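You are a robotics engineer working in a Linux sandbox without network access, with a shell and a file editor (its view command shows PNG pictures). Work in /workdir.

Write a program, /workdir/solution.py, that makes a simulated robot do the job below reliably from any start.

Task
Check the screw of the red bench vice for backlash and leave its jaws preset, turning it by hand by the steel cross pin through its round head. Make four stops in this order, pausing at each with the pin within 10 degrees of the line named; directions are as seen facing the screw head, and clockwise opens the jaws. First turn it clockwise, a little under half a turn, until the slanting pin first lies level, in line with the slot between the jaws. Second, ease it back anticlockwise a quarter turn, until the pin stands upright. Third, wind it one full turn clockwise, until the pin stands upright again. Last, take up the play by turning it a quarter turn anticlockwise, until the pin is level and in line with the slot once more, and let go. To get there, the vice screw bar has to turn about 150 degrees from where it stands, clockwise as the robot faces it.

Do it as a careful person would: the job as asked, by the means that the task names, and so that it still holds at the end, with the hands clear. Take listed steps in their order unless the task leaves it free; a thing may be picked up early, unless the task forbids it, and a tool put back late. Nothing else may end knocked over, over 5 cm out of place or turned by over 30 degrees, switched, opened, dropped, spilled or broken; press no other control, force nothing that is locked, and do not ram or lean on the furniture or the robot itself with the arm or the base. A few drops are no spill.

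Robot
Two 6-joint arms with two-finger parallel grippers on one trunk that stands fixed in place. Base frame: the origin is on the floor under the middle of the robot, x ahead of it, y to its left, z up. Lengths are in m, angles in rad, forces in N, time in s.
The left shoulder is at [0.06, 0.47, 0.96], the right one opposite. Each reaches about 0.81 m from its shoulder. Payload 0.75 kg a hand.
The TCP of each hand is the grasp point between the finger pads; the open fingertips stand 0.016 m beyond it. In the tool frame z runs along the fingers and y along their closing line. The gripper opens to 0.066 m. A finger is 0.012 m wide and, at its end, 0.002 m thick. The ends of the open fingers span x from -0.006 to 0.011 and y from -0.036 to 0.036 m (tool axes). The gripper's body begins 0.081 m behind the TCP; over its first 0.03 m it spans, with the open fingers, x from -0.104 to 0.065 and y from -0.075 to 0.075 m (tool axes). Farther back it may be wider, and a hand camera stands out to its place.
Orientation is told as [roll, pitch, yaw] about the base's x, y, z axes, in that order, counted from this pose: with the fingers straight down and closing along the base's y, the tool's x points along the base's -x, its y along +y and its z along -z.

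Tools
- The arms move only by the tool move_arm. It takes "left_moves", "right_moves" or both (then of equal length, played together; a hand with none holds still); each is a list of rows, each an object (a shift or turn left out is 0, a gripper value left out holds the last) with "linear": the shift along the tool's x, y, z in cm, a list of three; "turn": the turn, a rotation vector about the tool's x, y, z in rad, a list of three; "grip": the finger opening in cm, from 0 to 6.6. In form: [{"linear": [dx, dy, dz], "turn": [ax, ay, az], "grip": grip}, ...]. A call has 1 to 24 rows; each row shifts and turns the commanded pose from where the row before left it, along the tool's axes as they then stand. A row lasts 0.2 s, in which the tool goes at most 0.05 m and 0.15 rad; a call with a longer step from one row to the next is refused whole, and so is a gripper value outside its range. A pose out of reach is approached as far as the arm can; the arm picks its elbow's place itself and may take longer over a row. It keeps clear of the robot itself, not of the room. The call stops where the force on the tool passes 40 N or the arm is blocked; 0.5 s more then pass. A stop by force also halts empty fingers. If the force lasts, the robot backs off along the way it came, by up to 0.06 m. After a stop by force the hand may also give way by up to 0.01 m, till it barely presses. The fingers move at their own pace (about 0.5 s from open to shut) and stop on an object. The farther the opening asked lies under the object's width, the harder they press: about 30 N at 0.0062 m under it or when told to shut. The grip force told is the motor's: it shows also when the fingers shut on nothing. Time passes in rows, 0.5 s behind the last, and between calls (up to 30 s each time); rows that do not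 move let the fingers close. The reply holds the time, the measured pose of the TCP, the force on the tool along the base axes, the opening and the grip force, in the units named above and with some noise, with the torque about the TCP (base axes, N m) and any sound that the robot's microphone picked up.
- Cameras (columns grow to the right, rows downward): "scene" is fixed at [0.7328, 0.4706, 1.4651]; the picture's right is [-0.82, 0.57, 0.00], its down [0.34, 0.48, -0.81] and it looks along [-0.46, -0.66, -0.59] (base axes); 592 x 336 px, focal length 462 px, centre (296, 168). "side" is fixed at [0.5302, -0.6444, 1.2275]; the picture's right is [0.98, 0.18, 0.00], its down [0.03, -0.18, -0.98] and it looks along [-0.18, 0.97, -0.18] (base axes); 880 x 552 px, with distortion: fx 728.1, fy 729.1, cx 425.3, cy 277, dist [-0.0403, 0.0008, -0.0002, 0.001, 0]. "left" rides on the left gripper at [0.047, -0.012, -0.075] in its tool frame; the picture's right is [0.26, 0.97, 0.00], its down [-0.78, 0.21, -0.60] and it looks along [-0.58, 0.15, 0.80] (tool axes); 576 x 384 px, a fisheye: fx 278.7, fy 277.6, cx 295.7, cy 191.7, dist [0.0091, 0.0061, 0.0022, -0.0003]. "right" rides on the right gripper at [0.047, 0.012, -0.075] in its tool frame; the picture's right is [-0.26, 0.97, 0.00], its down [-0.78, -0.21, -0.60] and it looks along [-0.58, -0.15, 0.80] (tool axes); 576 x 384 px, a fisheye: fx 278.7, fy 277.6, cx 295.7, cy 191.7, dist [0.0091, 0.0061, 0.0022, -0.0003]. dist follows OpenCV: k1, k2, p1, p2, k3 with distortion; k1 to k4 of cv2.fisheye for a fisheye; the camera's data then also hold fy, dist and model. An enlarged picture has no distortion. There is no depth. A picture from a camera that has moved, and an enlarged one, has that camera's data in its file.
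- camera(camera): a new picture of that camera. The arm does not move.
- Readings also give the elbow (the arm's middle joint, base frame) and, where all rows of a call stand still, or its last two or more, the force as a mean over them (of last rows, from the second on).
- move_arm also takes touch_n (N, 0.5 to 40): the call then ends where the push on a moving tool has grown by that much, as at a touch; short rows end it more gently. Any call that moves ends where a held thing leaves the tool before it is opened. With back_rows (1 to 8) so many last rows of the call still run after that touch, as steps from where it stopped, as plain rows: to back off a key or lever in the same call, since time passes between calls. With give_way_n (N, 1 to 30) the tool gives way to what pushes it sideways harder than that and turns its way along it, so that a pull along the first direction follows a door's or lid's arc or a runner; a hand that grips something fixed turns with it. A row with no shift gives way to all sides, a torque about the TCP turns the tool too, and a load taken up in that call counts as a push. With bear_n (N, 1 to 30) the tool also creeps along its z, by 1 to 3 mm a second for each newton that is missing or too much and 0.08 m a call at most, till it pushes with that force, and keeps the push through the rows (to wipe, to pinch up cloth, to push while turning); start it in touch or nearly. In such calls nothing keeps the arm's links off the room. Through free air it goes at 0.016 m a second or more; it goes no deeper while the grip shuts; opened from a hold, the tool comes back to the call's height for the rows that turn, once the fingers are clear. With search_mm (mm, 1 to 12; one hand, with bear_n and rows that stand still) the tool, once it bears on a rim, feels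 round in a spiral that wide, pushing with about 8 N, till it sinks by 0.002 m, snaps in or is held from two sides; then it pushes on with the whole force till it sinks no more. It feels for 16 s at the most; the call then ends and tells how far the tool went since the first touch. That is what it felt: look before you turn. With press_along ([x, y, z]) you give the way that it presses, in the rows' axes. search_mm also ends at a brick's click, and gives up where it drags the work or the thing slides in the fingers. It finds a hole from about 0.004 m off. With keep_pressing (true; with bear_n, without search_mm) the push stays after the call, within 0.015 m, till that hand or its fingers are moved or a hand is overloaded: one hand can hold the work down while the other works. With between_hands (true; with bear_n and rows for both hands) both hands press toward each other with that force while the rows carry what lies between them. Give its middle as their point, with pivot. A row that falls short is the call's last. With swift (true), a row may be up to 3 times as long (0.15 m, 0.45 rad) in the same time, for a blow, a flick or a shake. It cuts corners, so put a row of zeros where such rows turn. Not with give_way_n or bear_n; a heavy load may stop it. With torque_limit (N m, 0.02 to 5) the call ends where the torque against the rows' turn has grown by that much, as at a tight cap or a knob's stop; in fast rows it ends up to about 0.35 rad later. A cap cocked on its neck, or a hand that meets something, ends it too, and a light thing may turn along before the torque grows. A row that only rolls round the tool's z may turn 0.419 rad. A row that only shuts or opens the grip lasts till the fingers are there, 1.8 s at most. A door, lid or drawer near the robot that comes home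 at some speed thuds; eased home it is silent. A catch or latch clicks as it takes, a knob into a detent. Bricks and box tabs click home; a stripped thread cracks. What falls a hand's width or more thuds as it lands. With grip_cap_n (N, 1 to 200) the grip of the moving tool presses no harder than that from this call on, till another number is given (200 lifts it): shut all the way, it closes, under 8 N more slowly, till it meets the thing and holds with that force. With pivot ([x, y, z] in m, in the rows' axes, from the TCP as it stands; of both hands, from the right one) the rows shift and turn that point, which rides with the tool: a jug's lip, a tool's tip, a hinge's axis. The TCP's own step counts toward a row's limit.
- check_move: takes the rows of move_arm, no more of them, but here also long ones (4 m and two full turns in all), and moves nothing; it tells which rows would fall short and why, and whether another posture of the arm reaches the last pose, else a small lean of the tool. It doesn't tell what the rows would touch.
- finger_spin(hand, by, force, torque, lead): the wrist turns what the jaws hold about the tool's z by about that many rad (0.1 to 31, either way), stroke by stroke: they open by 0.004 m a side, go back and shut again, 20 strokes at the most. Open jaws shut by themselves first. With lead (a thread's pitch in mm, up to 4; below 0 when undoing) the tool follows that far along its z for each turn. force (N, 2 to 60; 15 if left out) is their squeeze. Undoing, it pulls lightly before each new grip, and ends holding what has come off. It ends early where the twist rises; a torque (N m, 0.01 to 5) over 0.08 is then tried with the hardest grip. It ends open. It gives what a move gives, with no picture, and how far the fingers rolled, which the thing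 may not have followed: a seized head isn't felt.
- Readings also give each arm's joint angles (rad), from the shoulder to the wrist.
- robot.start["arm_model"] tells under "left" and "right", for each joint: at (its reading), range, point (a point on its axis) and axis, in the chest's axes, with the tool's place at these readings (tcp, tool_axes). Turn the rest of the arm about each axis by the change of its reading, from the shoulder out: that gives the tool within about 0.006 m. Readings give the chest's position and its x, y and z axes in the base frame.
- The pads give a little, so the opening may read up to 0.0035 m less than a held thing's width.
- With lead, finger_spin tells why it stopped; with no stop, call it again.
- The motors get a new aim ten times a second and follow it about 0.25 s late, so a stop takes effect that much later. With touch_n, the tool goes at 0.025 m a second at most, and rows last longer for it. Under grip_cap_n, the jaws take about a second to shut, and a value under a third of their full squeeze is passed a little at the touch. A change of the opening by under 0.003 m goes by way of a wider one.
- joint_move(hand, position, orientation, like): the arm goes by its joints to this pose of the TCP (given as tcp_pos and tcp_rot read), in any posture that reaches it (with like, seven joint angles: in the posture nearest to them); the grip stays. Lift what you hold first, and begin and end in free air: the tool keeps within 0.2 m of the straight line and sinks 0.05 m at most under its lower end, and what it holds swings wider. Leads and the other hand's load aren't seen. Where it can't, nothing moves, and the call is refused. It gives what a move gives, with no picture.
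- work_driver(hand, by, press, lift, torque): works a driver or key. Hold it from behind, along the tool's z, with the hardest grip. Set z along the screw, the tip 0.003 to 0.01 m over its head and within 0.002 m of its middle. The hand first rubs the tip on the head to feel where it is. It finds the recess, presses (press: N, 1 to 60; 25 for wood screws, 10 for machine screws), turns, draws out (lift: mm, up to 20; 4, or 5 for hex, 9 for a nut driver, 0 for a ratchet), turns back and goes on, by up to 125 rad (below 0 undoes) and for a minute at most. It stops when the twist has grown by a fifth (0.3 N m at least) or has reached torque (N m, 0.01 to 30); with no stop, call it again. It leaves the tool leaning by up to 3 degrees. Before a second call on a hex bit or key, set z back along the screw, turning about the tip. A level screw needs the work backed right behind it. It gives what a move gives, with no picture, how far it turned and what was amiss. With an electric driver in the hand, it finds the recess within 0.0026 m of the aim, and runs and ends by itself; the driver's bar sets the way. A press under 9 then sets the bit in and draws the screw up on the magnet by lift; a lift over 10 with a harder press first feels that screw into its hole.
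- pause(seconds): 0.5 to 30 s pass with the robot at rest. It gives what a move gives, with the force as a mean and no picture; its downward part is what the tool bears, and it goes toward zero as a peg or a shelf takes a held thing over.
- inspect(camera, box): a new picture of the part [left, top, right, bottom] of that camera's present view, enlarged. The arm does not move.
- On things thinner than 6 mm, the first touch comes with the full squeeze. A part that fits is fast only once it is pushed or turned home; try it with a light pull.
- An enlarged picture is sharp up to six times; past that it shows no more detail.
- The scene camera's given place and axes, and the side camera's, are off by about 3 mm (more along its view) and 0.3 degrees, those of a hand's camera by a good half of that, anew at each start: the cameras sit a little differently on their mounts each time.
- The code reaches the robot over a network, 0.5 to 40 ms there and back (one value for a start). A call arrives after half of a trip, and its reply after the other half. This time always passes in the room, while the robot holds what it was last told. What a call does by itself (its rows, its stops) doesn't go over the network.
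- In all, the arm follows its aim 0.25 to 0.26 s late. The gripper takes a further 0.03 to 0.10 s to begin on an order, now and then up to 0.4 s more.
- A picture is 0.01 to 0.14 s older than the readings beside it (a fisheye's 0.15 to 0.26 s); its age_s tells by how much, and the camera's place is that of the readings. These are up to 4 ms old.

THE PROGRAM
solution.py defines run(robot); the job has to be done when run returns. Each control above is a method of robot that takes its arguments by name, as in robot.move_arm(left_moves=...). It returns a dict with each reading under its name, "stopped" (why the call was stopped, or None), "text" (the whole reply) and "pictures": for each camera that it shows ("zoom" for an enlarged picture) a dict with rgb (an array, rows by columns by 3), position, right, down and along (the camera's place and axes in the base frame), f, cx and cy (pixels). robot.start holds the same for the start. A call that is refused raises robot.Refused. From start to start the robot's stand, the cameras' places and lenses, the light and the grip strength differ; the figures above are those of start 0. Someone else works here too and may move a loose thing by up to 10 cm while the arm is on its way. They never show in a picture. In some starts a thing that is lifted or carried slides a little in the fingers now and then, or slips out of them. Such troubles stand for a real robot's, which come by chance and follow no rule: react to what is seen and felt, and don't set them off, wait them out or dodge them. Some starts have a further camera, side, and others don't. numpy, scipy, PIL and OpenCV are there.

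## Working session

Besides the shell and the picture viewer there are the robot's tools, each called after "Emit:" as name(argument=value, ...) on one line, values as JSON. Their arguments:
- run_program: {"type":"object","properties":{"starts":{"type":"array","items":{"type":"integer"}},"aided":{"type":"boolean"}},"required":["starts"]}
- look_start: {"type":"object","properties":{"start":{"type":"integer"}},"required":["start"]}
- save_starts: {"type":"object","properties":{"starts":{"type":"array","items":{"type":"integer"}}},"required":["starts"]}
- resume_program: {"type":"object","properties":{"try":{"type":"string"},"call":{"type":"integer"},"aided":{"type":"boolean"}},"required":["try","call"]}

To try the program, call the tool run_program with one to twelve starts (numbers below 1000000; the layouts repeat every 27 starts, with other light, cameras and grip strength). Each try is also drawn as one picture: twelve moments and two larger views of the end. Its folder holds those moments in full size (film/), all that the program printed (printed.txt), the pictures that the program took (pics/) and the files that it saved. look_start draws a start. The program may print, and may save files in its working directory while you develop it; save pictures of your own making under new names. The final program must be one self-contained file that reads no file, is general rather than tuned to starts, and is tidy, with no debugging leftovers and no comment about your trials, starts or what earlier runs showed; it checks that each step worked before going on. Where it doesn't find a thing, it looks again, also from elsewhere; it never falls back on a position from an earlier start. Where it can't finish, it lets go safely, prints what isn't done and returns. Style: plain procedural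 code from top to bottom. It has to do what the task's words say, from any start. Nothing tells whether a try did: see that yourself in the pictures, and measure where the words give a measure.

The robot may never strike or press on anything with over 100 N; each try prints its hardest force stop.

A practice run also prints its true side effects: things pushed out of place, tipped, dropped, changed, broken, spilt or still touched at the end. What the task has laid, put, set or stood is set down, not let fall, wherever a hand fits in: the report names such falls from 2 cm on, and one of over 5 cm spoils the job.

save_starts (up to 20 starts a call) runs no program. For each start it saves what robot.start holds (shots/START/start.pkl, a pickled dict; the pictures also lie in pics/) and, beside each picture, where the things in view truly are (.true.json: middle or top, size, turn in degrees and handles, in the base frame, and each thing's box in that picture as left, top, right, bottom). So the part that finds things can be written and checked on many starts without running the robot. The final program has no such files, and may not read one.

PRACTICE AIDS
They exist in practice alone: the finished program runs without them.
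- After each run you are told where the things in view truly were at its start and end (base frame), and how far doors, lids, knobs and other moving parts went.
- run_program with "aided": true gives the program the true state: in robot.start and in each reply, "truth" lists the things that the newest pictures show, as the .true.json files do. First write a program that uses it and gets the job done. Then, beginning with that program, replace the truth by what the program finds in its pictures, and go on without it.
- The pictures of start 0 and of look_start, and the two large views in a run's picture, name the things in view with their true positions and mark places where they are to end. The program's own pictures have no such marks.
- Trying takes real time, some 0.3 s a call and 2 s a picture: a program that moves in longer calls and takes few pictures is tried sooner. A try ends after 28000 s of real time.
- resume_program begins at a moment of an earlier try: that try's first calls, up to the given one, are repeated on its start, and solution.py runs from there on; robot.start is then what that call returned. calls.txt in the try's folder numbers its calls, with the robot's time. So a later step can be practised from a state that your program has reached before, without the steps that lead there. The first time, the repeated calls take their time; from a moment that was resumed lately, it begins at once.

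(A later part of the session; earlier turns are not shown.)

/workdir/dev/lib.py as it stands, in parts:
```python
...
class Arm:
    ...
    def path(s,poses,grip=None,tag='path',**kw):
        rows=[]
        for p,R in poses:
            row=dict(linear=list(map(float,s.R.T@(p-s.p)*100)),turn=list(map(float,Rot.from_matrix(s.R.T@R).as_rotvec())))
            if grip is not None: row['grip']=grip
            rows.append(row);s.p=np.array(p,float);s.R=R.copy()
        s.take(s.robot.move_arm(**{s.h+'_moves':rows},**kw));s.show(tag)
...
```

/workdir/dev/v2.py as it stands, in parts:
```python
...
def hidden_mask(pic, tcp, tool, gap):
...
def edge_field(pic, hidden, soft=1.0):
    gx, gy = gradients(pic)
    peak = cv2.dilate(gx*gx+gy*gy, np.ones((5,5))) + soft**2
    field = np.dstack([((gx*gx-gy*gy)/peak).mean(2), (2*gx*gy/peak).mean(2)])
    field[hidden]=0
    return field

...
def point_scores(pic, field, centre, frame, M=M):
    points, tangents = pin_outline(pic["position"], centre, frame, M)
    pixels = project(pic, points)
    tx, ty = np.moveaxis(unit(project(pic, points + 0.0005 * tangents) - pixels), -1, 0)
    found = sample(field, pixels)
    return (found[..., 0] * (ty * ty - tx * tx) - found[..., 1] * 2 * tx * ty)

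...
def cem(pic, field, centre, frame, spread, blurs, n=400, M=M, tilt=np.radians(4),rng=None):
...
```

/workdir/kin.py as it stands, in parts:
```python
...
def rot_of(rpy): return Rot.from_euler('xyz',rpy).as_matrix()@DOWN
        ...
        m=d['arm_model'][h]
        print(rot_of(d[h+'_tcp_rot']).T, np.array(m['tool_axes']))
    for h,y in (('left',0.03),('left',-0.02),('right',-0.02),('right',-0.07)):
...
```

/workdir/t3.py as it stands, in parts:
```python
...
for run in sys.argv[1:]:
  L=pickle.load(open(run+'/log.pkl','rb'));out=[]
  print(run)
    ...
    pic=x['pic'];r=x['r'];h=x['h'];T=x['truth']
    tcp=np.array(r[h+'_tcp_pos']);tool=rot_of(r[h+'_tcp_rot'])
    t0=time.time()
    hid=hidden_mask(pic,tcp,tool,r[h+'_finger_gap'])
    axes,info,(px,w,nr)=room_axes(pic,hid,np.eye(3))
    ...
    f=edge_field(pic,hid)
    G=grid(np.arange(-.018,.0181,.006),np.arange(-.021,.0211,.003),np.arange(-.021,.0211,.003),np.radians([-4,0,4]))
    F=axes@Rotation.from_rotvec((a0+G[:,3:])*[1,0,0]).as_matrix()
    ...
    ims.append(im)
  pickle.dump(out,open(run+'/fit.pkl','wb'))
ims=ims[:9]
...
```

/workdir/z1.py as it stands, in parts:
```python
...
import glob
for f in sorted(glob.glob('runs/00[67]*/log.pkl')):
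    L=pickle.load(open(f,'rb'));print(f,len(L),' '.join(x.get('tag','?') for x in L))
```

View /workdir/my/m.png

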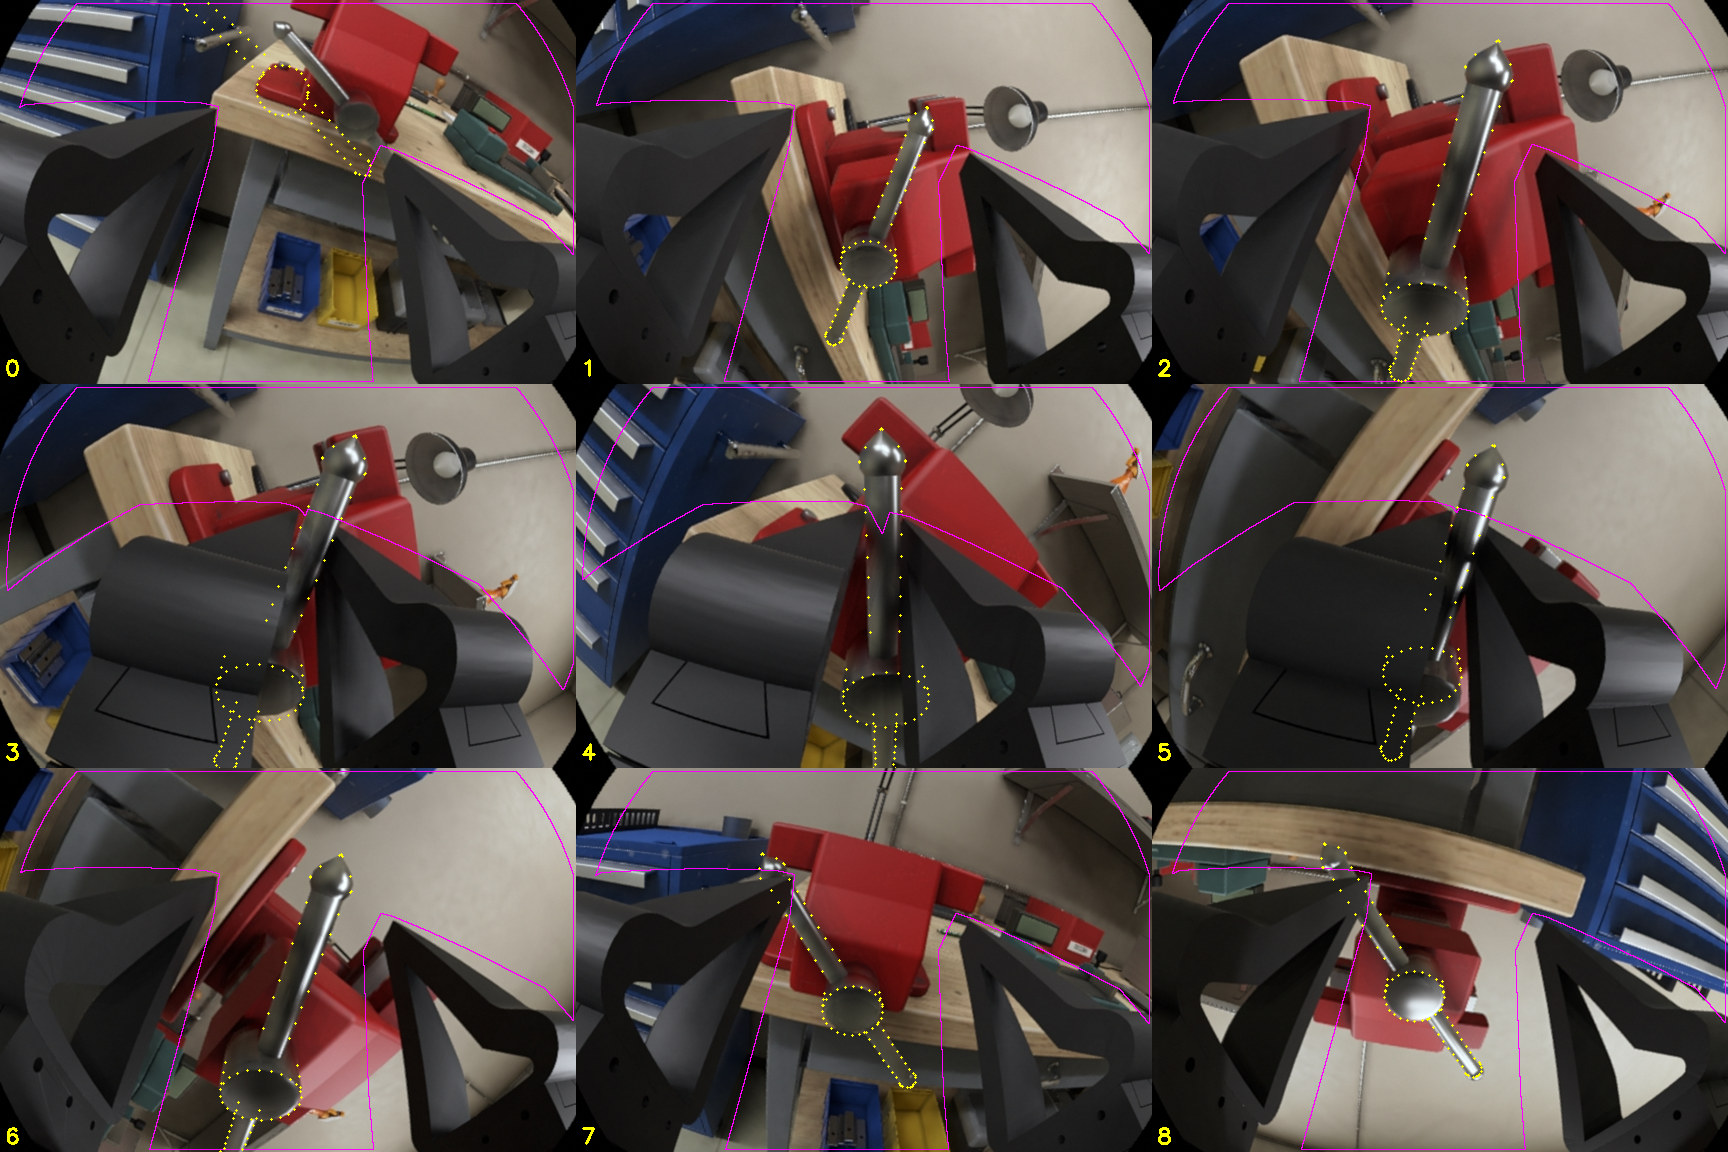

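```bash
cd /workdir; sed -i 's/np.arange(-.018,.0181,.006),np.arange(-.021,.0211,.003),np.arange(-.021,.0211,.003)/np.arange(-.018,.0181,.006),np.arange(-.030,.0301,.003),np.arange(-.021,.0211,.003)/' t3.py; (python t3.py runs/007_start17 runs/007_start2 runs/007_start4 runs/007_start6 runs/007_start8 runs/007_start3 > my/a.txt &  python t3.py runs/007_start9 runs/007_start10 runs/007_start12 runs/007_start23 runs/006_start1 runs/006_start0 > my/b.txt; wait); grep -v held my/a.txt my/b.txt -h | cut -c1-150
```

```text
runs/007_start17
 0 first axes [-2.5 -1.5  4.0] fit [-2.4 -1.9  4.6] dc [-9.7 30.1  7.8] da 0.0 sc 0.33 tool [-16.3 -33.9 121.1] t 0.9
 1   off axes [-3.1 -1.9  3.8] fit [-3.6 -0.1  2.6] dc [-10.4  24.5   6.4] da -0.4 sc 0.38 tool [-26.8  -5.5  38.3] t 0.5
 2  near axes [-3.6 -2.0  3.4] fit [-3.9  1.1  3.1] dc [-13.5  23.1   7.1] da -0.2 sc 0.30 tool [-31.9   2.5 -15.4] t 0.5
 7  near axes [-3.1 -1.8  3.7] fit [-3.3 -3.5  2.7] dc [-13.0  21.1   2.0] da -0.2 sc 0.21 tool [-50.7 -29.4 -28.9] t 0.5
 8   off axes [-3.0 -0.7  5.0] fit [-2.3  0.7  2.3] dc [-12.9  29.4   3.6] da 0.8 sc 0.39 tool [-60.8  12.6  31.3] t 0.5
 9   off axes [-3.2 -1.5  3.1] fit [-3.6 -1.7  2.5] dc [-12.1  24.0   6.5] da -0.4 sc 0.32 tool [-47.3  -5.9  36.2] t 0.5
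10  near axes [-3.5 -1.8  2.9] fit [-3.4 -0.7  4.6] dc [-14.6  20.3   6.5] da 0.2 sc 0.30 tool [-29.7  11.1 -17.2] t 0.5
14  near axes [-3.6 -2.1  3.0] fit [-3.0 -2.7  3.6] dc [-12.4  22.3   7.6] da 0.6 sc 0.10 tool [-35.5  -2.6 -13.2] t 0.7
15   off axes [-2.2 -2.4  3.7] fit [-2.8 -1.9  3.6] dc [-7.5 -5.2 -6.2] da -0.6 sc 0.06 tool [-25.3  -1.9  42.9] t 0.6
runs/007_start2
16 first axes [ 6.4  0.7 -4.0] fit [ 6.6 -0.5 -0.1] dc [ 19.4 -25.6  -2.1] da 0.3 sc 0.35 tool [ -2.8  10.6 138.2] t 0.7
17   off axes [ 6.7  1.8 -3.6] fit [ 6.6  2.2 -4.2] dc [ 14.3 -21.0  -6.9] da -0.1 sc 0.42 tool [-78.6   6.4  52.7] t 0.8
18  near axes [ 7.3  3.8 -2.5] fit [ 7.0  6.4 -1.8] dc [ 13.5 -17.7  -4.1] da -0.4 sc 0.36 tool [-47.2   1.5   7.6] t 0.7
23  near axes [ 6.0  1.3 -5.5] fit [ 6.3  3.3 -5.6] dc [ 12.1 -25.4   0.4] da 0.2 sc 0.38 tool [-46.4 -10.1   5.8] t 0.7
24   off axes [ 5.8  2.0 -8.6] fit [ 6.4  4.4 -7.6] dc [ 12.8 -30.3  -0.3] da 0.3 sc 0.41 tool [-56.9 -14.3  58.5] t 0.7
25   off axes [ 6.3  0.8 -4.0] fit [ 6.6  1.2 -2.3] dc [ 13.6 -18.0  -3.6] da 0.2 sc 0.38 tool [-62.3   2.6  57.5] t 0.7
26  near axes [ 6.7  0.8 -3.7] fit [ 6.8  2.6 -2.0] dc [ 12.1 -15.1  -1.2] da 0.0 sc 0.38 tool [-52.0  -2.8   6.7] t 0.7
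30  near axes [ 6.3 -0.4 -4.7] fit [ 5.4  2.7 -3.3] dc [ 14.1 -18.7   3.7] da -0.9 sc 0.32 tool [-45.7  -5.8   8.0] t 0.7
31   off axes [ 6.1 -0.0 -4.6] fit [ 5.9  1.4 -4.0] dc [ 13.4 -22.8   3.3] da -0.2 sc 0.36 tool [-51.1   4.1  59.6] t 0.7
runs/007_start4
32 first axes [ 4.3  1.6 -0.6] fit [ 3.6  3.1 -0.6] dc [ 9.4 -0.5 -8.1] da -0.7 sc 0.36 tool [-25.9 -19.6 138.5] t 0.8
33   off axes [ 4.2  3.2  0.5] fit [ 4.0  2.5 -0.1] dc [ 3.9 -3.2 -8.6] da -0.2 sc 0.43 tool [-62.9  -5.8  44.5] t 0.7
34  near axes [ 4.2  2.2  0.0] fit [ 4.0  4.5 -0.3] dc [ 4.2 -2.5 -6.0] da -0.2 sc 0.34 tool [-44.8   3.1  -1.2] t 0.7
39  near axes [ 4.3  1.9 -0.9] fit [ 4.8  3.8 -1.4] dc [ 3.7 -7.4  1.2] da 0.5 sc 0.38 tool [-51.6  -7.8  -4.7] t 0.7
40   off axes [ 4.4  2.0 -4.7] fit [ 4.7  5.1 -2.7] dc [ 3.4 -8.5 -1.4] da 0.1 sc 0.44 tool [-58.6  -8.8  45.3] t 0.7
41   off axes [ 4.1  1.4 -0.2] fit [ 4.2  1.7  0.3] dc [ 1.8 -0.2 -5.7] da 0.1 sc 0.40 tool [-56.9   0.4  48.0] t 0.8
42  near axes [ 4.8  2.1  1.3] fit [ 4.2  4.0  2.2] dc [ 3.6 -0.4 -4.0] da -0.6 sc 0.42 tool [-40.4   2.4   1.0] t 0.7
46  near axes [ 4.8  0.4 -0.4] fit [ 3.8  1.2 -0.5] dc [ 3.5 -2.2  1.8] da -1.0 sc 0.33 tool [-43.2  -4.0   1.2] t 0.7
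47   off axes [ 4.7  0.2 -0.8] fit [ 4.2  2.8  1.0] dc [ 8.2 -0.6  2.5] da -0.6 sc 0.40 tool [-58.3  -6.9  53.5] t 0.8
runs/007_start6
48 first axes [ 1.0  4.0  1.8] fit [ 0.6  5.3  0.5] dc [  5.5  15.8 -22.7] da -0.3 sc 0.44 tool [-15.7  -9.9 131.6] t 0.7
49   off axes [ 0.5  2.9  0.6] fit [ 0.4  4.3  0.4] dc [  2.3  13.6 -17.5] da -0.1 sc 0.42 tool [-52.2 -21.1  46.5] t 0.7
50  near axes [-0.5 -2.9 -1.7] fit [ 0.3  1.4 -1.9] dc [  1.3  13.1 -12.3] da 0.6 sc 0.38 tool [-40.9   4.0  -2.8] t 0.7
54  near axes [ 0.9  3.6  1.2] fit [ 0.7  4.6 -0.5] dc [  0.7  13.1 -11.1] da -0.1 sc 0.38 tool [-37.0   0.0  -4.3] t 0.7
55   off axes [ 1.0  3.8  1.5] fit [ 1.2  5.1  2.9] dc [  3.4  14.9 -17.0] da 0.2 sc 0.41 tool [-52.9  -1.2  47.9] t 0.7
56   off axes [ 0.0  4.3  0.3] fit [-0.2  7.0 -0.1] dc [  2.8  11.7 -14.9] da -0.2 sc 0.42 tool [-57.4  -1.3  47.5] t 0.8
57  near axes [-0.3  4.0 -0.1] fit [-0.0  2.0 -0.7] dc [  1.5  10.1 -11.5] da 0.3 sc 0.34 tool [-47.9  -1.1  -4.8] t 0.6
60  near axes [ 0.6  4.4  1.1] fit [ 0.8  5.9 -1.2] dc [  0.5  12.5 -11.3] da 0.3 sc 0.35 tool [-39.5  -2.5  -6.2] t 0.5
61   off axes [ 0.3  6.5 -0.7] fit [ 1.1  6.0 -0.7] dc [  0.7  14.4 -15.0] da 0.8 sc 0.41 tool [-57.9  -2.8  44.6] t 0.5
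62   off axes [-0.0  3.0  2.9] fit [ 0.0  3.3  2.0] dc [  1.3  11.3 -15.8] da 0.1 sc 0.40 tool [-51.6   0.9  46.3] t 0.5
63  near axes [-0.4  4.0  0.0] fit [-0.1  2.4  1.2] dc [  2.0  10.1 -11.7] da 0.2 sc 0.33 tool [-48.5   1.3  -4.7] t 0.5
67  near axes [ 0.4  5.1  2.2] fit [-0.4  3.6  4.3] dc [  2.3  10.1 -12.7] da -0.9 sc 0.32 tool [-43.3  -1.2  -3.1] t 0.5
68   off axes [ 0.3  4.9  2.3] fit [ 0.3  4.1 -0.3] dc [  2.4  11.8 -16.8] da 0.1 sc 0.42 tool [-54.3   1.3  47.4] t 0.5
runs/007_start8
69 first axes [-0.6 -0.9 -0.6] fit [-0.9  0.0 -0.3] dc [ 6.1 -8.1  7.1] da -0.3 sc 0.44 tool [ -4.7  32.1 169.5] t 0.5
70   off axes [-0.3  0.3 -0.1] fit [-0.5 -0.0 -1.5] dc [ 6.4 -6.3  5.3] da -0.2 sc 0.42 tool [-59.4   7.6  48.3] t 0.5
71  near axes [-0.4 -1.0 -0.4] fit [ 0.1 -0.7  2.6] dc [ 3.9 -4.3  5.1] da 0.6 sc 0.36 tool [-47.0  -0.3  -1.9] t 0.5
76  near axes [-0.9 -0.3 -1.5] fit [-1.2 -2.4 -2.7] dc [ 2.7 -2.1  0.7] da -0.2 sc 0.35 tool [-46.8   1.7  -5.0] t 0.5
77   off axes [-0.9 -1.0 -2.3] fit [-0.9  2.5 -2.8] dc [ 4.7 -2.9  2.2] da -0.0 sc 0.43 tool [-49.2   1.3  51.4] t 0.5
78   off axes [-0.4 -0.3 -0.3] fit [-0.4 -0.6  0.3] dc [ 2.1 -6.3  4.8] da -0.1 sc 0.41 tool [-62.4   0.9  46.7] t 0.5
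79  near axes [-0.4 -1.1 -0.8] fit [-0.7  0.9  0.5] dc [ 2.2 -5.0  5.3] da -0.2 sc 0.42 tool [-44.9  -1.6  -2.1] t 0.5
83  near axes [-0.3 -0.8 -0.6] fit [-1.0 -3.1  0.1] dc [ 3.1 -4.3  0.2] da -0.7 sc 0.34 tool [-47.5   1.1  -1.6] t 0.5
84   off axes [-0.4 -0.4 -0.8] fit [-1.0  0.6  0.4] dc [ 5.2 -3.8  0.8] da -0.6 sc 0.40 tool [-58.1   8.7  49.5] t 0.5
runs/007_start3
85 first axes [ 4.3 -1.4 -4.1] fit [ 4.3 -1.2 -2.6] dc [ -6.0 -32.6   5.0] da 0.0 sc 0.30 tool [-10.2  47.5 112.1] t 0.5
86   off axes [ 5.1 -0.8 -2.7] fit [ 4.8 -3.0 -6.1] dc [-11.7 -23.1   5.5] da -0.2 sc 0.48 tool [-68.8  16.6  27.7] t 0.5
87  near axes [ 5.3 -2.3 -3.2] fit [ 4.3 -3.9 -0.2] dc [-11.6 -20.2   6.4] da -0.8 sc 0.33 tool [-39.5   2.5 -16.9] t 0.5
91  near axes [ 4.6 -1.5 -3.0] fit [ 4.4 -0.5 -1.6] dc [-11.2 -20.1   5.2] da -0.2 sc 0.30 tool [-51.0  -0.7 -19.0] t 0.5
92   off axes [ 5.0 -2.1 -3.1] fit [ 5.1 -1.6 -1.4] dc [-15.2 -22.5   8.4] da 0.1 sc 0.30 tool [-54.7   4.0  29.2] t 0.5
93   off axes [ 4.5 -0.9 -5.0] fit [ 5.0 -0.6 -5.0] dc [-11.0 -24.3   6.2] da 0.5 sc 0.37 tool [-52.4  -4.5  34.0] t 0.5
94  near axes [ 4.8 -2.0 -4.2] fit [ 5.5 -1.1 -5.6] dc [-10.2 -20.0   7.0] da 0.7 sc 0.24 tool [-36.2   0.7 -13.7] t 0.5
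97  near axes [ 5.1 -1.2 -2.9] fit [13.3 -1.8 -2.7] dc [27.4  6.0 -0.6] da 8.2 sc 0.08 tool [-39.7  10.8  16.3] t 0.5
98   off axes [ 4.9 -2.3 -3.2] fit [ 5.0 -2.3 -3.2] dc [-10.8 -22.0   7.9] da 0.0 sc 0.07 tool [-62.2   1.2  35.0] t 0.6
99   off axes [ 4.6 -1.8 -4.3] fit [ 3.9 -2.0 -4.2] dc [ -9.7 -23.4   4.8] da -0.7 sc 0.07 tool [-42.6  -4.5  40.6] t 0.5
100  near axes [ 4.8 -2.8 -3.3] fit [ 4.3 -2.8 -3.4] dc [-16.9 -16.8   7.4] da -0.4 sc 0.08 tool [-22.9   6.7   0.7] t 0.5
104  near axes [ 4.9 -1.4 -3.1] fit [ 4.7 -1.7 -3.4] dc [ -6.8 -22.4   6.9] da -0.2 sc 0.21 tool [-37.9 -15.5   9.3] t 0.5
105   off axes [ 4.6 -1.4 -3.2] fit [ 4.8 -0.8 -4.9] dc [ -1.1 -27.2   5.5] da 0.2 sc 0.19 tool [-58.5 -32.1  46.3] t 0.5
runs/007_start9
 0 first axes [-1.1  0.8 -1.0] fit [-1.2  1.9 -1.8] dc [ 4.9 -8.4 -6.2] da -0.2 sc 0.47 tool [-16.6   7.7 158.4] t 0.7
 1   off axes [-1.1 -1.8 -1.7] fit [-1.2  0.7 -1.0] dc [ 0.3 -6.1 -2.0] da -0.1 sc 0.45 tool [-59.7   2.5  42.9] t 0.6
 2  near axes [-1.5 -4.6 -3.5] fit [-0.7 -1.1 -3.5] dc [-1.6 -3.1 -0.3] da 0.6 sc 0.41 tool [-41.3  -2.2  -5.1] t 0.5
 6  near axes [-0.4  0.5 -1.3] fit [-0.6  0.5 -2.1] dc [-2.4 -6.3 -3.3] da -0.2 sc 0.35 tool [-41.5   1.1  -8.8] t 0.5
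 7   off axes [-0.4  0.6 -1.1] fit [-0.3  1.1  0.3] dc [ 0.4 -7.2 -4.6] da 0.1 sc 0.40 tool [-58.7   4.4  43.7] t 0.5
 8   off axes [-1.2  1.7 -1.1] fit [-1.2  4.2 -1.5] dc [ 0.8 -2.2 -5.7] da -0.1 sc 0.40 tool [-48.6   5.5  47.6] t 0.5
 9  near axes [-1.3  1.6 -1.1] fit [-0.8 -0.6 -1.5] dc [-1.5 -1.7 -5.0] da 0.5 sc 0.36 tool [-43.1   0.3  -8.2] t 0.5
12  near axes [-0.7  1.0 -1.5] fit [-0.6  1.0 -2.5] dc [-3.7 -6.3 -3.3] da 0.1 sc 0.36 tool [-42.5   1.2  -9.2] t 0.5
13   off axes [-0.6  0.9 -1.2] fit [-0.3  1.9 -0.5] dc [-1.8 -7.9 -3.4] da 0.3 sc 0.40 tool [-52.5   6.2  44.5] t 0.5
14   off axes [-1.3  0.3  0.9] fit [-1.1 -1.3  0.2] dc [-1.2 -2.0 -5.0] da 0.2 sc 0.41 tool [-48.3  -2.2  45.2] t 0.5
15  near axes [-1.3  0.8 -1.0] fit [-1.1 -0.8  0.5] dc [-1.4 -1.2 -3.8] da 0.3 sc 0.34 tool [-41.6   0.9  -4.6] t 0.5
19  near axes [-0.9  1.0  0.3] fit [-1.6  0.4  2.0] dc [-0.7 -3.5 -0.5] da -0.7 sc 0.29 tool [-43.0   4.2  -5.7] t 0.5
20   off axes [-1.2  0.7 -0.0] fit [-1.1  0.5 -2.0] dc [-0.1 -4.1 -1.1] da 0.0 sc 0.38 tool [-57.5  -0.0  43.8] t 0.5
runs/007_start10
21 first axes [ 4.7 -1.3 -0.8] fit [ 4.4 -0.9 -1.5] dc [10.3 -3.6  7.5] da -0.3 sc 0.42 tool [ 26.4  -0.7 139.2] t 0.5
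22   off axes [ 4.6  0.0 -0.1] fit [ 4.6  0.5 -1.1] dc [10.6 -1.5  0.9] da 0.0 sc 0.39 tool [-58.8   2.3  52.9] t 0.5
23  near axes [ 4.6 -0.3 -0.1] fit [ 4.5  3.3  0.6] dc [ 8.4  0.4  1.3] da -0.1 sc 0.34 tool [-46.8  -0.4   2.4] t 0.5
28  near axes [ 3.8  0.1 -2.1] fit [ 4.3  1.4 -2.8] dc [ 7.0 -5.2  6.3] da 0.5 sc 0.36 tool [-46.9  -7.3  -0.3] t 0.5
29   off axes [ 4.0 -0.8 -3.7] fit [ 4.3  2.2 -3.4] dc [ 8.3 -7.0  8.0] da 0.1 sc 0.41 tool [-57.2  -8.9  54.2] t 0.5
30   off axes [ 5.0 -0.8  1.1] fit [ 4.6  1.4  1.8] dc [ 7.4  3.2  5.0] da -0.4 sc 0.39 tool [-57.7  -2.0  51.9] t 0.5
31  near axes [ 5.3 -0.6  1.7] fit [ 4.5  1.6  2.9] dc [ 7.3  3.2  4.0] da -0.7 sc 0.40 tool [-50.3   0.6   1.0] t 0.5
35  near axes [ 4.6 -2.0 -0.8] fit [ 3.5 -2.5 -0.7] dc [ 6.5 -1.3  7.6] da -1.2 sc 0.30 tool [-40.7  -1.9  -0.3] t 0.5
36   off axes [ 4.7 -2.4 -1.0] fit [ 4.2 -1.8 -0.8] dc [ 7.6 -0.6 10.5] da -0.5 sc 0.38 tool [-52.4  -3.1  52.6] t 0.5
runs/007_start12
37 first axes [-1.6  2.0  3.2] fit [-1.9  2.7  3.5] dc [ 13.0  23.2 -10.1] da -0.3 sc 0.38 tool [-21.5 -20.3 142.0] t 0.5
38   off axes [-1.7  0.4  2.4] fit [-2.0  1.0  2.1] dc [13.3 16.8 -7.0] da -0.3 sc 0.44 tool [-47.3 -14.3  59.1] t 0.5
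39  near axes [-2.4 -4.3  0.7] fit [-1.8 -0.3 -0.1] dc [12.0 16.2 -4.9] da 0.6 sc 0.40 tool [-45.0   2.4   6.5] t 0.5
43  near axes [-1.9  1.4  2.1] fit [-2.1  2.3  1.6] dc [12.4 16.8 -5.1] da -0.1 sc 0.37 tool [-44.8  -1.3   5.6] t 0.5
44   off axes [-1.7  1.4  2.4] fit [-1.7  1.9  2.4] dc [13.4 19.5 -7.3] da -0.0 sc 0.36 tool [-54.9  -0.7  59.4] t 0.5
45   off axes [-1.7  2.3  2.6] fit [-1.6  1.4  1.6] dc [12.3 18.4 -3.2] da 0.1 sc 0.41 tool [-60.6   3.1  56.6] t 0.5
46  near axes [-1.8  2.3  2.6] fit [-2.2  3.8  1.8] dc [12.4 15.9 -2.4] da -0.3 sc 0.36 tool [-56.0   0.0   5.4] t 0.5
49  near axes [-2.8  4.5  0.7] fit [-2.0  4.3 -0.9] dc [11.2 16.8 -4.8] da 0.9 sc 0.34 tool [-43.2  -2.3   4.3] t 0.5
50   off axes [-2.4  3.2  2.1] fit [-1.8  3.3  3.2] dc [14.7 20.2 -7.6] da 0.5 sc 0.42 tool [-53.9  -4.8  61.1] t 0.5
51   off axes [-1.6  1.6  3.0] fit [-1.7  2.1  1.6] dc [12.5 17.4 -3.5] da -0.1 sc 0.44 tool [-63.9   3.2  56.0] t 0.5
52  near axes [-1.8  1.5  3.0] fit [-1.8  1.9  2.8] dc [11.7 15.2 -2.4] da 0.0 sc 0.38 tool [-55.9  -2.0   3.5] t 0.5
56  near axes [-2.0  2.4  3.3] fit [-1.8  0.8  1.5] dc [11.9 14.4 -4.9] da 0.2 sc 0.30 tool [-51.0   2.0   2.7] t 0.5
57   off axes [-1.8  1.8  3.8] fit [-1.8  1.7  2.7] dc [13.2 16.7 -5.9] da 0.0 sc 0.39 tool [-61.7   5.6  56.6] t 0.5
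runs/007_start23
58 first axes [ 0.4 -1.5  1.5] fit [-0.3  0.8  0.6] dc [-0.6 11.4  6.5] da -0.7 sc 0.38 tool [  6.7 -27.5 128.9] t 0.6
59   off axes [ 0.4  1.2  2.0] fit [-0.1  2.2  1.4] dc [-3.4  9.2  5.1] da -0.4 sc 0.41 tool [-44.4   0.4  42.1] t 0.6
60  near axes [-0.1 -1.1  1.0] fit [-0.3 -0.0  0.3] dc [-3.7  7.8  4.0] da -0.2 sc 0.29 tool [-42.6   2.0  -9.0] t 0.7
65  near axes [-0.2 -1.7 -0.1] fit [-0.1  1.1 -0.2] dc [-4.3  8.7  5.1] da 0.0 sc 0.35 tool [-45.2   1.7 -14.0] t 0.6
66   off axes [-0.1 -1.2 -0.0] fit [-0.2  1.6 -0.0] dc [-2.4  9.9  6.7] da -0.1 sc 0.41 tool [-56.7   1.8  42.4] t 0.6
67   off axes [ 0.0 -1.1  1.0] fit [ 0.2 -1.4  2.0] dc [-7.3  9.1  6.0] da 0.2 sc 0.42 tool [-53.2  -3.7  37.3] t 0.7
68  near axes [ 0.1 -1.2  1.3] fit [-0.3 -0.9 -1.3] dc [-5.0  8.3  4.0] da -0.4 sc 0.39 tool [-42.1   1.8  -9.1] t 0.7
72  near axes [ 0.3 -1.5  1.4] fit [-0.7 -0.5  0.7] dc [-4.0  9.8  3.7] da -1.0 sc 0.29 tool [-43.2  -1.0 -10.6] t 0.7
73   off axes [ 0.4 -1.9  1.3] fit [-0.2 -0.2  1.9] dc [-2.5 12.0  5.6] da -0.6 sc 0.36 tool [-56.3  -5.1  42.3] t 0.6
runs/006_start1
74 first axes [ 2.6 -0.7  0.4] fit [ 2.2 -1.0  1.6] dc [ 5.3 -0.5  3.5] da -0.4 sc 0.31 tool [-12.2  13.0 130.6] t 0.7
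75   off axes [ 2.6  1.1  0.8] fit [ 2.4  1.4  0.2] dc [ 4.3 -1.2  0.4] da -0.2 sc 0.39 tool [-58.1   1.5  47.7] t 0.6
76  near axes [ 2.4  0.4  0.4] fit [ 2.1  2.0  0.1] dc [ 2.6 -0.0  1.0] da -0.3 sc 0.32 tool [-46.2  -0.1  -3.5] t 0.6
81  near axes [ 2.0 -0.2 -1.1] fit [ 1.9 -2.6 -2.1] dc [ 1.2 -2.2  3.3] da -0.1 sc 0.35 tool [-45.8  -4.3  -7.3] t 0.7
82   off axes [ 2.0 -0.2 -1.8] fit [ 2.3  2.5 -2.2] dc [ 3.3 -3.1  5.0] da 0.2 sc 0.40 tool [-54.9  -4.2  48.6] t 0.7
83   off axes [ 2.7  0.0  1.3] fit [ 2.5  1.6  2.6] dc [ 2.0  2.2  2.8] da -0.2 sc 0.40 tool [-58.5  -1.0  47.3] t 0.7
84  near axes [ 3.0  0.3  2.4] fit [ 2.3  0.7  0.3] dc [ 1.3  1.2  1.8] da -0.7 sc 0.38 tool [-45.3   1.2  -5.0] t 0.7
88  near axes [ 2.5 -1.7 -0.1] fit [ 2.1 -4.6  1.1] dc [ 1.5  0.1  4.6] da -0.4 sc 0.27 tool [-43.1  -3.9  -5.7] t 0.7
89   off axes [ 2.5 -1.4  0.2] fit [ 2.2  0.6  1.9] dc [ 6.2  3.4  6.4] da -0.3 sc 0.36 tool [-57.2  -3.3  51.2] t 0.7
runs/006_start0
90 first axes [-2.8  1.9  2.2] fit [-3.0  3.9  4.2] dc [ 5.9 15.4 -8.4] da -0.2 sc 0.40 tool [  6.6 -31.0 159.7] t 0.7
91   off axes [-3.3 -0.8 -0.1] fit [-3.3  0.2 -0.1] dc [ 5.7 11.3 -3.6] da 0.1 sc 0.44 tool [-47.7  -7.2  50.9] t 0.6
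92  near axes [-3.0  0.8  1.3] fit [-3.0  1.1 -0.2] dc [ 4.1 12.1 -1.3] da -0.0 sc 0.41 tool [-44.5   0.9  -1.0] t 0.6
96  near axes [-3.2  1.6  0.8] fit [-3.0  2.6 -0.3] dc [ 3.5  9.2 -1.7] da 0.3 sc 0.36 tool [-44.3   1.3  -1.9] t 0.6
97   off axes [-3.1  1.6  1.1] fit [-2.9  1.8  2.0] dc [ 5.9 10.2 -4.3] da 0.3 sc 0.38 tool [-55.9   3.5  51.3] t 0.7
98   off axes [-3.3  2.0  1.7] fit [-3.2  2.8  1.1] dc [ 5.2 13.2 -5.4] da 0.1 sc 0.40 tool [-52.1   1.0  52.4] t 0.7
99  near axes [-3.4  1.9  1.7] fit [-3.0 -0.0  0.5] dc [ 3.6 10.9 -4.9] da 0.4 sc 0.37 tool [-47.4  -2.3  -2.0] t 0.6
102  near axes [-4.0  5.9 -2.7] fit [-3.1  4.1 -2.3] dc [ 3.2  8.2 -1.2] da 0.9 sc 0.34 tool [-39.0   1.9  -3.1] t 0.6
103   off axes [-3.7  4.7 -0.9] fit [-2.7  5.2 -0.5] dc [10.9  9.8 -8.6] da 0.9 sc 0.39 tool [-58.6   2.8  55.7] t 0.7
104   off axes [-3.2  0.6  4.0] fit [-3.1  0.3  3.6] dc [ 4.5 13.3 -6.1] da 0.1 sc 0.42 tool [-54.5   1.9  50.0] t 0.7
105  near axes [-3.3  1.5  1.8] fit [-3.1 -0.1  2.7] dc [ 3.0 12.1 -5.7] da 0.2 sc 0.35 tool [-46.3  -0.4  -2.7] t 0.7
109  near axes [-3.3  1.9  2.3] fit [-3.5  1.2  3.9] dc [ 4.4 10.7 -2.8] da -0.2 sc 0.30 tool [-46.1   1.0  -4.1] t 0.5
110   off axes [-3.2  1.7  2.3] fit [-3.1  1.5  0.9] dc [ 5.1 12.1 -3.6] da 0.1 sc 0.40 tool [-58.9   2.9  50.1] t 0.5
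```

```bash
cd /workdir; cat > t4.py <<'E'
import sys,pickle,numpy as np,cv2,time,glob
sys.path.insert(0,'dev')
from v2 import *
from kin import rot_of
from scipy.optimize import minimize
D=[]
for run in sorted(glob.glob('runs/00[67]*')):
  L=pickle.load(open(run+'/log.pkl','rb'));Fi=pickle.load(open(run+'/fit.pkl','rb'))
  for x,(sc,c,F,axes) in zip(L,Fi):
    if sc<0.28 or x['tag']=='held': continue
    pic=x['pic'];r=x['r'];h=x['h']
    tcp=np.array(r[h+'_tcp_pos']);tool=rot_of(r[h+'_tcp_rot'])
    f=edge_field(pic,hidden_mask(pic,tcp,tool,r[h+'_finger_gap']))
    p={k:v for k,v in pic.items() if k!='rgb'}
    D.append([p,f,c,F,axes,x['tag']])
D=D[::2]
print(len(D))
keys=list(M);m=dict(M)
def tot(m): return np.mean([point_scores(p,f,c[None],F[None],m).mean() for p,f,c,F,a,t in D])
for it in range(5):
    for k in keys:
        if k=='s1': continue
        vs=m[k]+np.arange(-6,7)*(0.0001 if k in('pin','r1','head') else 0.0003)
        m[k]=vs[np.argmax([tot({**m,k:v}) for v in vs])]
    for d in D:
        sc,d[2],d[3]=cem(d[0],d[1],d[2],d[3],[.001,.001,.001,.01,.02,.02],[0]*8,n=300,M=m)
    print({k:round(v*1000,2) for k,v in m.items()},tot(m),flush=True)
S=np.mean([point_scores(p,f,c[None],F[None],m)[0] for p,f,c,F,a,t in D],0)
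np.set_printoptions(precision=2,suppress=True,linewidth=200);print(S[:27],S[27:54],S[54:78],S[78:],sep='\n')
E
time python t4.py
```

```text
59
{'pin': np.float64(5.0), 'head': np.float64(14.5), 'front': np.float64(12.0), 's0': np.float64(72.8), 's1': 75.5, 'r1': np.float64(6.2), 's2': np.float64(80.3), 'r2': np.float64(4.2), 'tip': np.float64(84.5)} 0.39187465194941057
{'pin': np.float64(5.0), 'head': np.float64(14.4), 'front': np.float64(12.0), 's0': np.float64(74.0), 's1': 75.5, 'r1': np.float64(6.2), 's2': np.float64(80.3), 'r2': np.float64(4.2), 'tip': np.float64(84.5)} 0.3957568386900199
{'pin': np.float64(5.0), 'head': np.float64(14.3), 'front': np.float64(12.0), 's0': np.float64(74.0), 's1': 75.5, 'r1': np.float64(6.2), 's2': np.float64(80.3), 'r2': np.float64(4.2), 'tip': np.float64(84.5)} 0.3988006440096917
{'pin': np.float64(5.0), 'head': np.float64(14.2), 'front': np.float64(12.0), 's0': np.float64(74.6), 's1': 75.5, 'r1': np.float64(6.2), 's2': np.float64(80.3), 'r2': np.float64(4.2), 'tip': np.float64(84.5)} 0.4017942093484957
{'pin': np.float64(5.0), 'head': np.float64(14.1), 'front': np.float64(12.0), 's0': np.float64(73.4), 's1': 75.5, 'r1': np.float64(6.2), 's2': np.float64(80.3), 'r2': np.float64(4.5), 'tip': np.float64(84.2)} 0.40640435802193575
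[0.46 0.57 0.6  0.51 0.54 0.51 0.46 0.39 0.48 0.57 0.56 0.5  0.45 0.44 0.41 0.34 0.34 0.32 0.28 0.33 0.23 0.27 0.23 0.28 0.32 0.31 0.33]
[0.38 0.49 0.47 0.51 0.5  0.48 0.44 0.4  0.41 0.57 0.53 0.46 0.48 0.48 0.44 0.46 0.34 0.33 0.28 0.28 0.24 0.29 0.23 0.31 0.32 0.36 0.4 ]
[0.16 0.21 0.47 0.54 0.52 0.52 0.51 0.54 0.52 0.51 0.53 0.27 0.12 0.23 0.46 0.47 0.43 0.43 0.37 0.37 0.4  0.49 0.48 0.3 ]
[0.45 0.4  0.35 0.47 0.4  0.28]
real	0m49.936s
user	0m49.594s
sys	0m0.664s
```

```bash
cd /workdir; python - <<'E'
src=open('t4.py').read().split("keys=list(M)")[0]
open('t5.py','w').write(src+'''
m=dict(pin=.005,head=.0141,front=.012,s0=.0735,s1=.0755,r1=.0062,s2=.0803,r2=.0044,tip=.0843)
def ev(m):
    S=[];E=[]
    for p,f,c,F,axes,t in D:
        sc,c,F=cem(p,f,c,F,[.0015,.0015,.0015,.01,.03,.03],[1]*2+[0]*10,n=300,M=m);S.append(sc)
        e=(axes[:,0]@F)[1:]*57.3
        if (p['position']-c)@F[:,1]<0: e=-e
        E.append(e)
    return round(np.mean(S),4),np.round(np.median(E,0),2),np.round(np.std(E,0),2)
import sys
for k,vs in eval(sys.argv[1]):
    for v in vs: print(k,v,*ev({**m,k:v/1000}),flush=True)
''')
E
(python t5.py "[('head',[13.5,13.8,14.1,14.4]),('front',[10,11,13,14,15])]" > my/a.txt & python t5.py "[('pin',[4.8,5.2]),('r1',[6,6.5,6.8]),('tip',[83.5,85]),('r2',[4,4.8])]" > my/b.txt; wait); cat my/a.txt my/b.txt
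```

```text
59
head 13.5 0.3868 [0.63 0.49] [0.81 2.2 ]
head 13.8 0.4029 [0.68 0.36] [0.78 1.86]
head 14.1 0.4059 [0.56 0.37] [0.66 1.94]
head 14.4 0.3977 [0.46 0.59] [1.12 1.7 ]
front 10 0.4067 [-0.28  0.32] [0.7  1.88]
front 11 0.4095 [0.14 0.31] [0.68 1.87]
front 13 0.3976 [0.99 0.31] [0.98 1.93]
front 14 0.3892 [1.21 0.29] [1.26 1.99]
front 15 0.3823 [1.55 0.36] [1.57 2.14]
59
pin 4.8 0.3984 [0.42 0.32] [0.66 1.85]
pin 5.2 0.3974 [0.76 0.38] [0.72 1.94]
r1 6 0.4033 [0.44 0.29] [0.86 1.92]
r1 6.5 0.4023 [0.57 0.31] [0.65 1.91]
r1 6.8 0.3927 [0.62 0.3 ] [0.62 1.78]
tip 83.5 0.4051 [0.43 0.37] [0.69 1.94]
tip 85 0.4008 [0.64 0.34] [0.77 1.96]
r2 4 0.4034 [0.62 0.4 ] [0.8  1.79]
r2 4.8 0.4062 [0.38 0.31] [0.69 1.96]
```

```bash
cd /workdir; sed -i 's/^M=dict.*/M=dict(pin=.005,head=.0141,front=.011,s0=.0735,s1=.0755,r1=.0062,s2=.0803,r2=.0045,tip=.0843)/' dev/v2.py; (python t3.py runs/007_start17 runs/007_start2 runs/007_start4 runs/007_start6 runs/007_start8 runs/007_start3 > my/a.txt &  python t3.py runs/007_start9 runs/007_start10 runs/007_start12 runs/007_start23 runs/006_start1 runs/006_start0 > my/b.txt; wait)
cat > t6.py <<'E'
import sys,pickle,numpy as np,cv2,time,glob
sys.path.insert(0,'dev')
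from v2 import *
from kin import rot_of
np.set_printoptions(precision=1,suppress=True,linewidth=200,floatmode='fixed',sign=' ')
for run in sorted(glob.glob('runs/00[67]*')):
  L=pickle.load(open(run+'/log.pkl','rb'));Fi=pickle.load(open(run+'/fit.pkl','rb'))
  A=[];B=[];rl=[];AX=[]
  for x,(sc,c,F,axes) in zip(L,Fi):
    if sc<0.24 or x['tag'] not in('near','off'): continue
    r=x['r'];h=x['h'];tool=rot_of(r[h+'_tcp_rot'])
    al=np.arctan2(tool[2,0],tool[1,0]);d=(c-x['truth']['handles'][0])*1000
    A.append([1,np.exp(1j*al),x['tag']=='off']);B.append(d[1]+1j*d[2]);rl.append(np.degrees(Rotation.from_matrix(axes).as_rotvec()[0]))
    AX.append(np.degrees(axes[1,0]+1j*axes[2,0]))
  A=np.array(A);B=np.array(B);s=np.linalg.lstsq(A,B,rcond=None)[0]
  s2=np.linalg.lstsq(A[:,:2],np.array(AX),rcond=None)[0]
  print(run,h,len(B),'roll %.1f'%np.mean(rl),'pred tang %.1f'%(-np.radians(np.mean(rl))*45),'rad,tang',np.array([s[1].real,s[1].imag]),'off-near',np.array([s[2].real,s[2].imag]),'res %.1f'%np.abs(A@s-B).std(),'%.1f'%np.abs(A@s-B).max(),'axis const',np.array([s2[0].real,s2[0].imag]),'rot',np.array([s2[1].real,s2[1].imag]))
E
python t6.py
```

```text
Traceback (most recent call last):
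  File "/workdir/t6.py", line 14, in <module>
    AX.append(np.degrees(axes[1,0]+1j*axes[2,0]))
              ~~~~~~~~~~^^^^^^^^^^^^^^^^^^^^^^^^
TypeError: ufunc 'degrees' not supported for the input types, and the inputs could not be safely coerced to any supported types according to the casting rule ''safe''
```

```bash
cd /workdir; sed -i 's/np.degrees(axes\[1,0\]+1j\*axes\[2,0\])/57.3*(axes[1,0]+1j*axes[2,0])/' t6.py; python t6.py
```

```text
runs/006_start0 left 12 roll -3.3 pred tang 2.6 rad,tang [ 1.0  1.2] off-near [ 1.2 -1.5] res 0.2 0.8 axis const [ 1.2 -2.5] rot [-0.1  1.6]
runs/006_start1 right 8 roll 2.5 pred tang -1.9 rad,tang [-1.1 -2.1] off-near [ 0.2  0.6] res 0.3 1.2 axis const [ 0.1  0.1] rot [ 0.2 -1.4]
runs/007_start10 right 8 roll 4.6 pred tang -3.6 rad,tang [-0.9 -4.4] off-near [-0.5  1.4] res 0.4 1.1 axis const [-0.8  0.7] rot [ 0.5 -1.6]
runs/007_start12 left 12 roll -2.0 pred tang 1.6 rad,tang [-2.0 -0.6] off-near [ 2.5 -1.3] res 0.2 0.6 axis const [ 2.4 -1.9] rot [ 0.3  1.0]
runs/007_start17 right 5 roll -3.3 pred tang 2.6 rad,tang [ 0.5  3.2] off-near [ 3.2  0.8] res 0.1 0.7 axis const [ 4.0  1.0] rot [ 0.1  1.0]
runs/007_start2 right 8 roll 6.4 pred tang -5.0 rad,tang [-0.5 -5.2] off-near [-3.6 -1.2] res 0.5 1.5 axis const [-4.7 -1.6] rot [ 0.5 -1.6]
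runs/007_start23 right 8 roll 0.1 pred tang -0.1 rad,tang [-1.1  0.1] off-near [ 1.4  1.4] res 0.2 0.6 axis const [ 0.9  1.1] rot [-0.1 -0.8]
runs/007_start3 left 5 roll 4.9 pred tang -3.8 rad,tang [ 0.5 -0.8] off-near [-2.9  0.2] res 0.2 1.0 axis const [-3.9  1.6] rot [ 0.7 -0.6]
runs/007_start4 right 8 roll 4.4 pred tang -3.5 rad,tang [-1.7 -4.5] off-near [-0.0 -1.3] res 0.2 0.7 axis const [-0.7 -1.8] rot [ 0.4 -1.5]
runs/007_start6 left 12 roll 0.2 pred tang -0.2 rad,tang [-1.0 -1.5] off-near [ 1.6 -4.1] res 0.2 0.6 axis const [ 0.8 -3.8] rot [ 0.2  0.6]
runs/007_start8 right 8 roll -0.5 pred tang 0.4 rad,tang [ 0.8  2.4] off-near [-0.7  0.6] res 0.1 0.4 axis const [-0.9  0.6] rot [ 0.2 -0.4]
runs/007_start9 left 12 roll -1.0 pred tang 0.8 rad,tang [ 0.8  2.6] off-near [-0.7 -1.0] res 0.2 1.0 axis const [-1.1 -0.5] rot [ 0.5  0.9]
```

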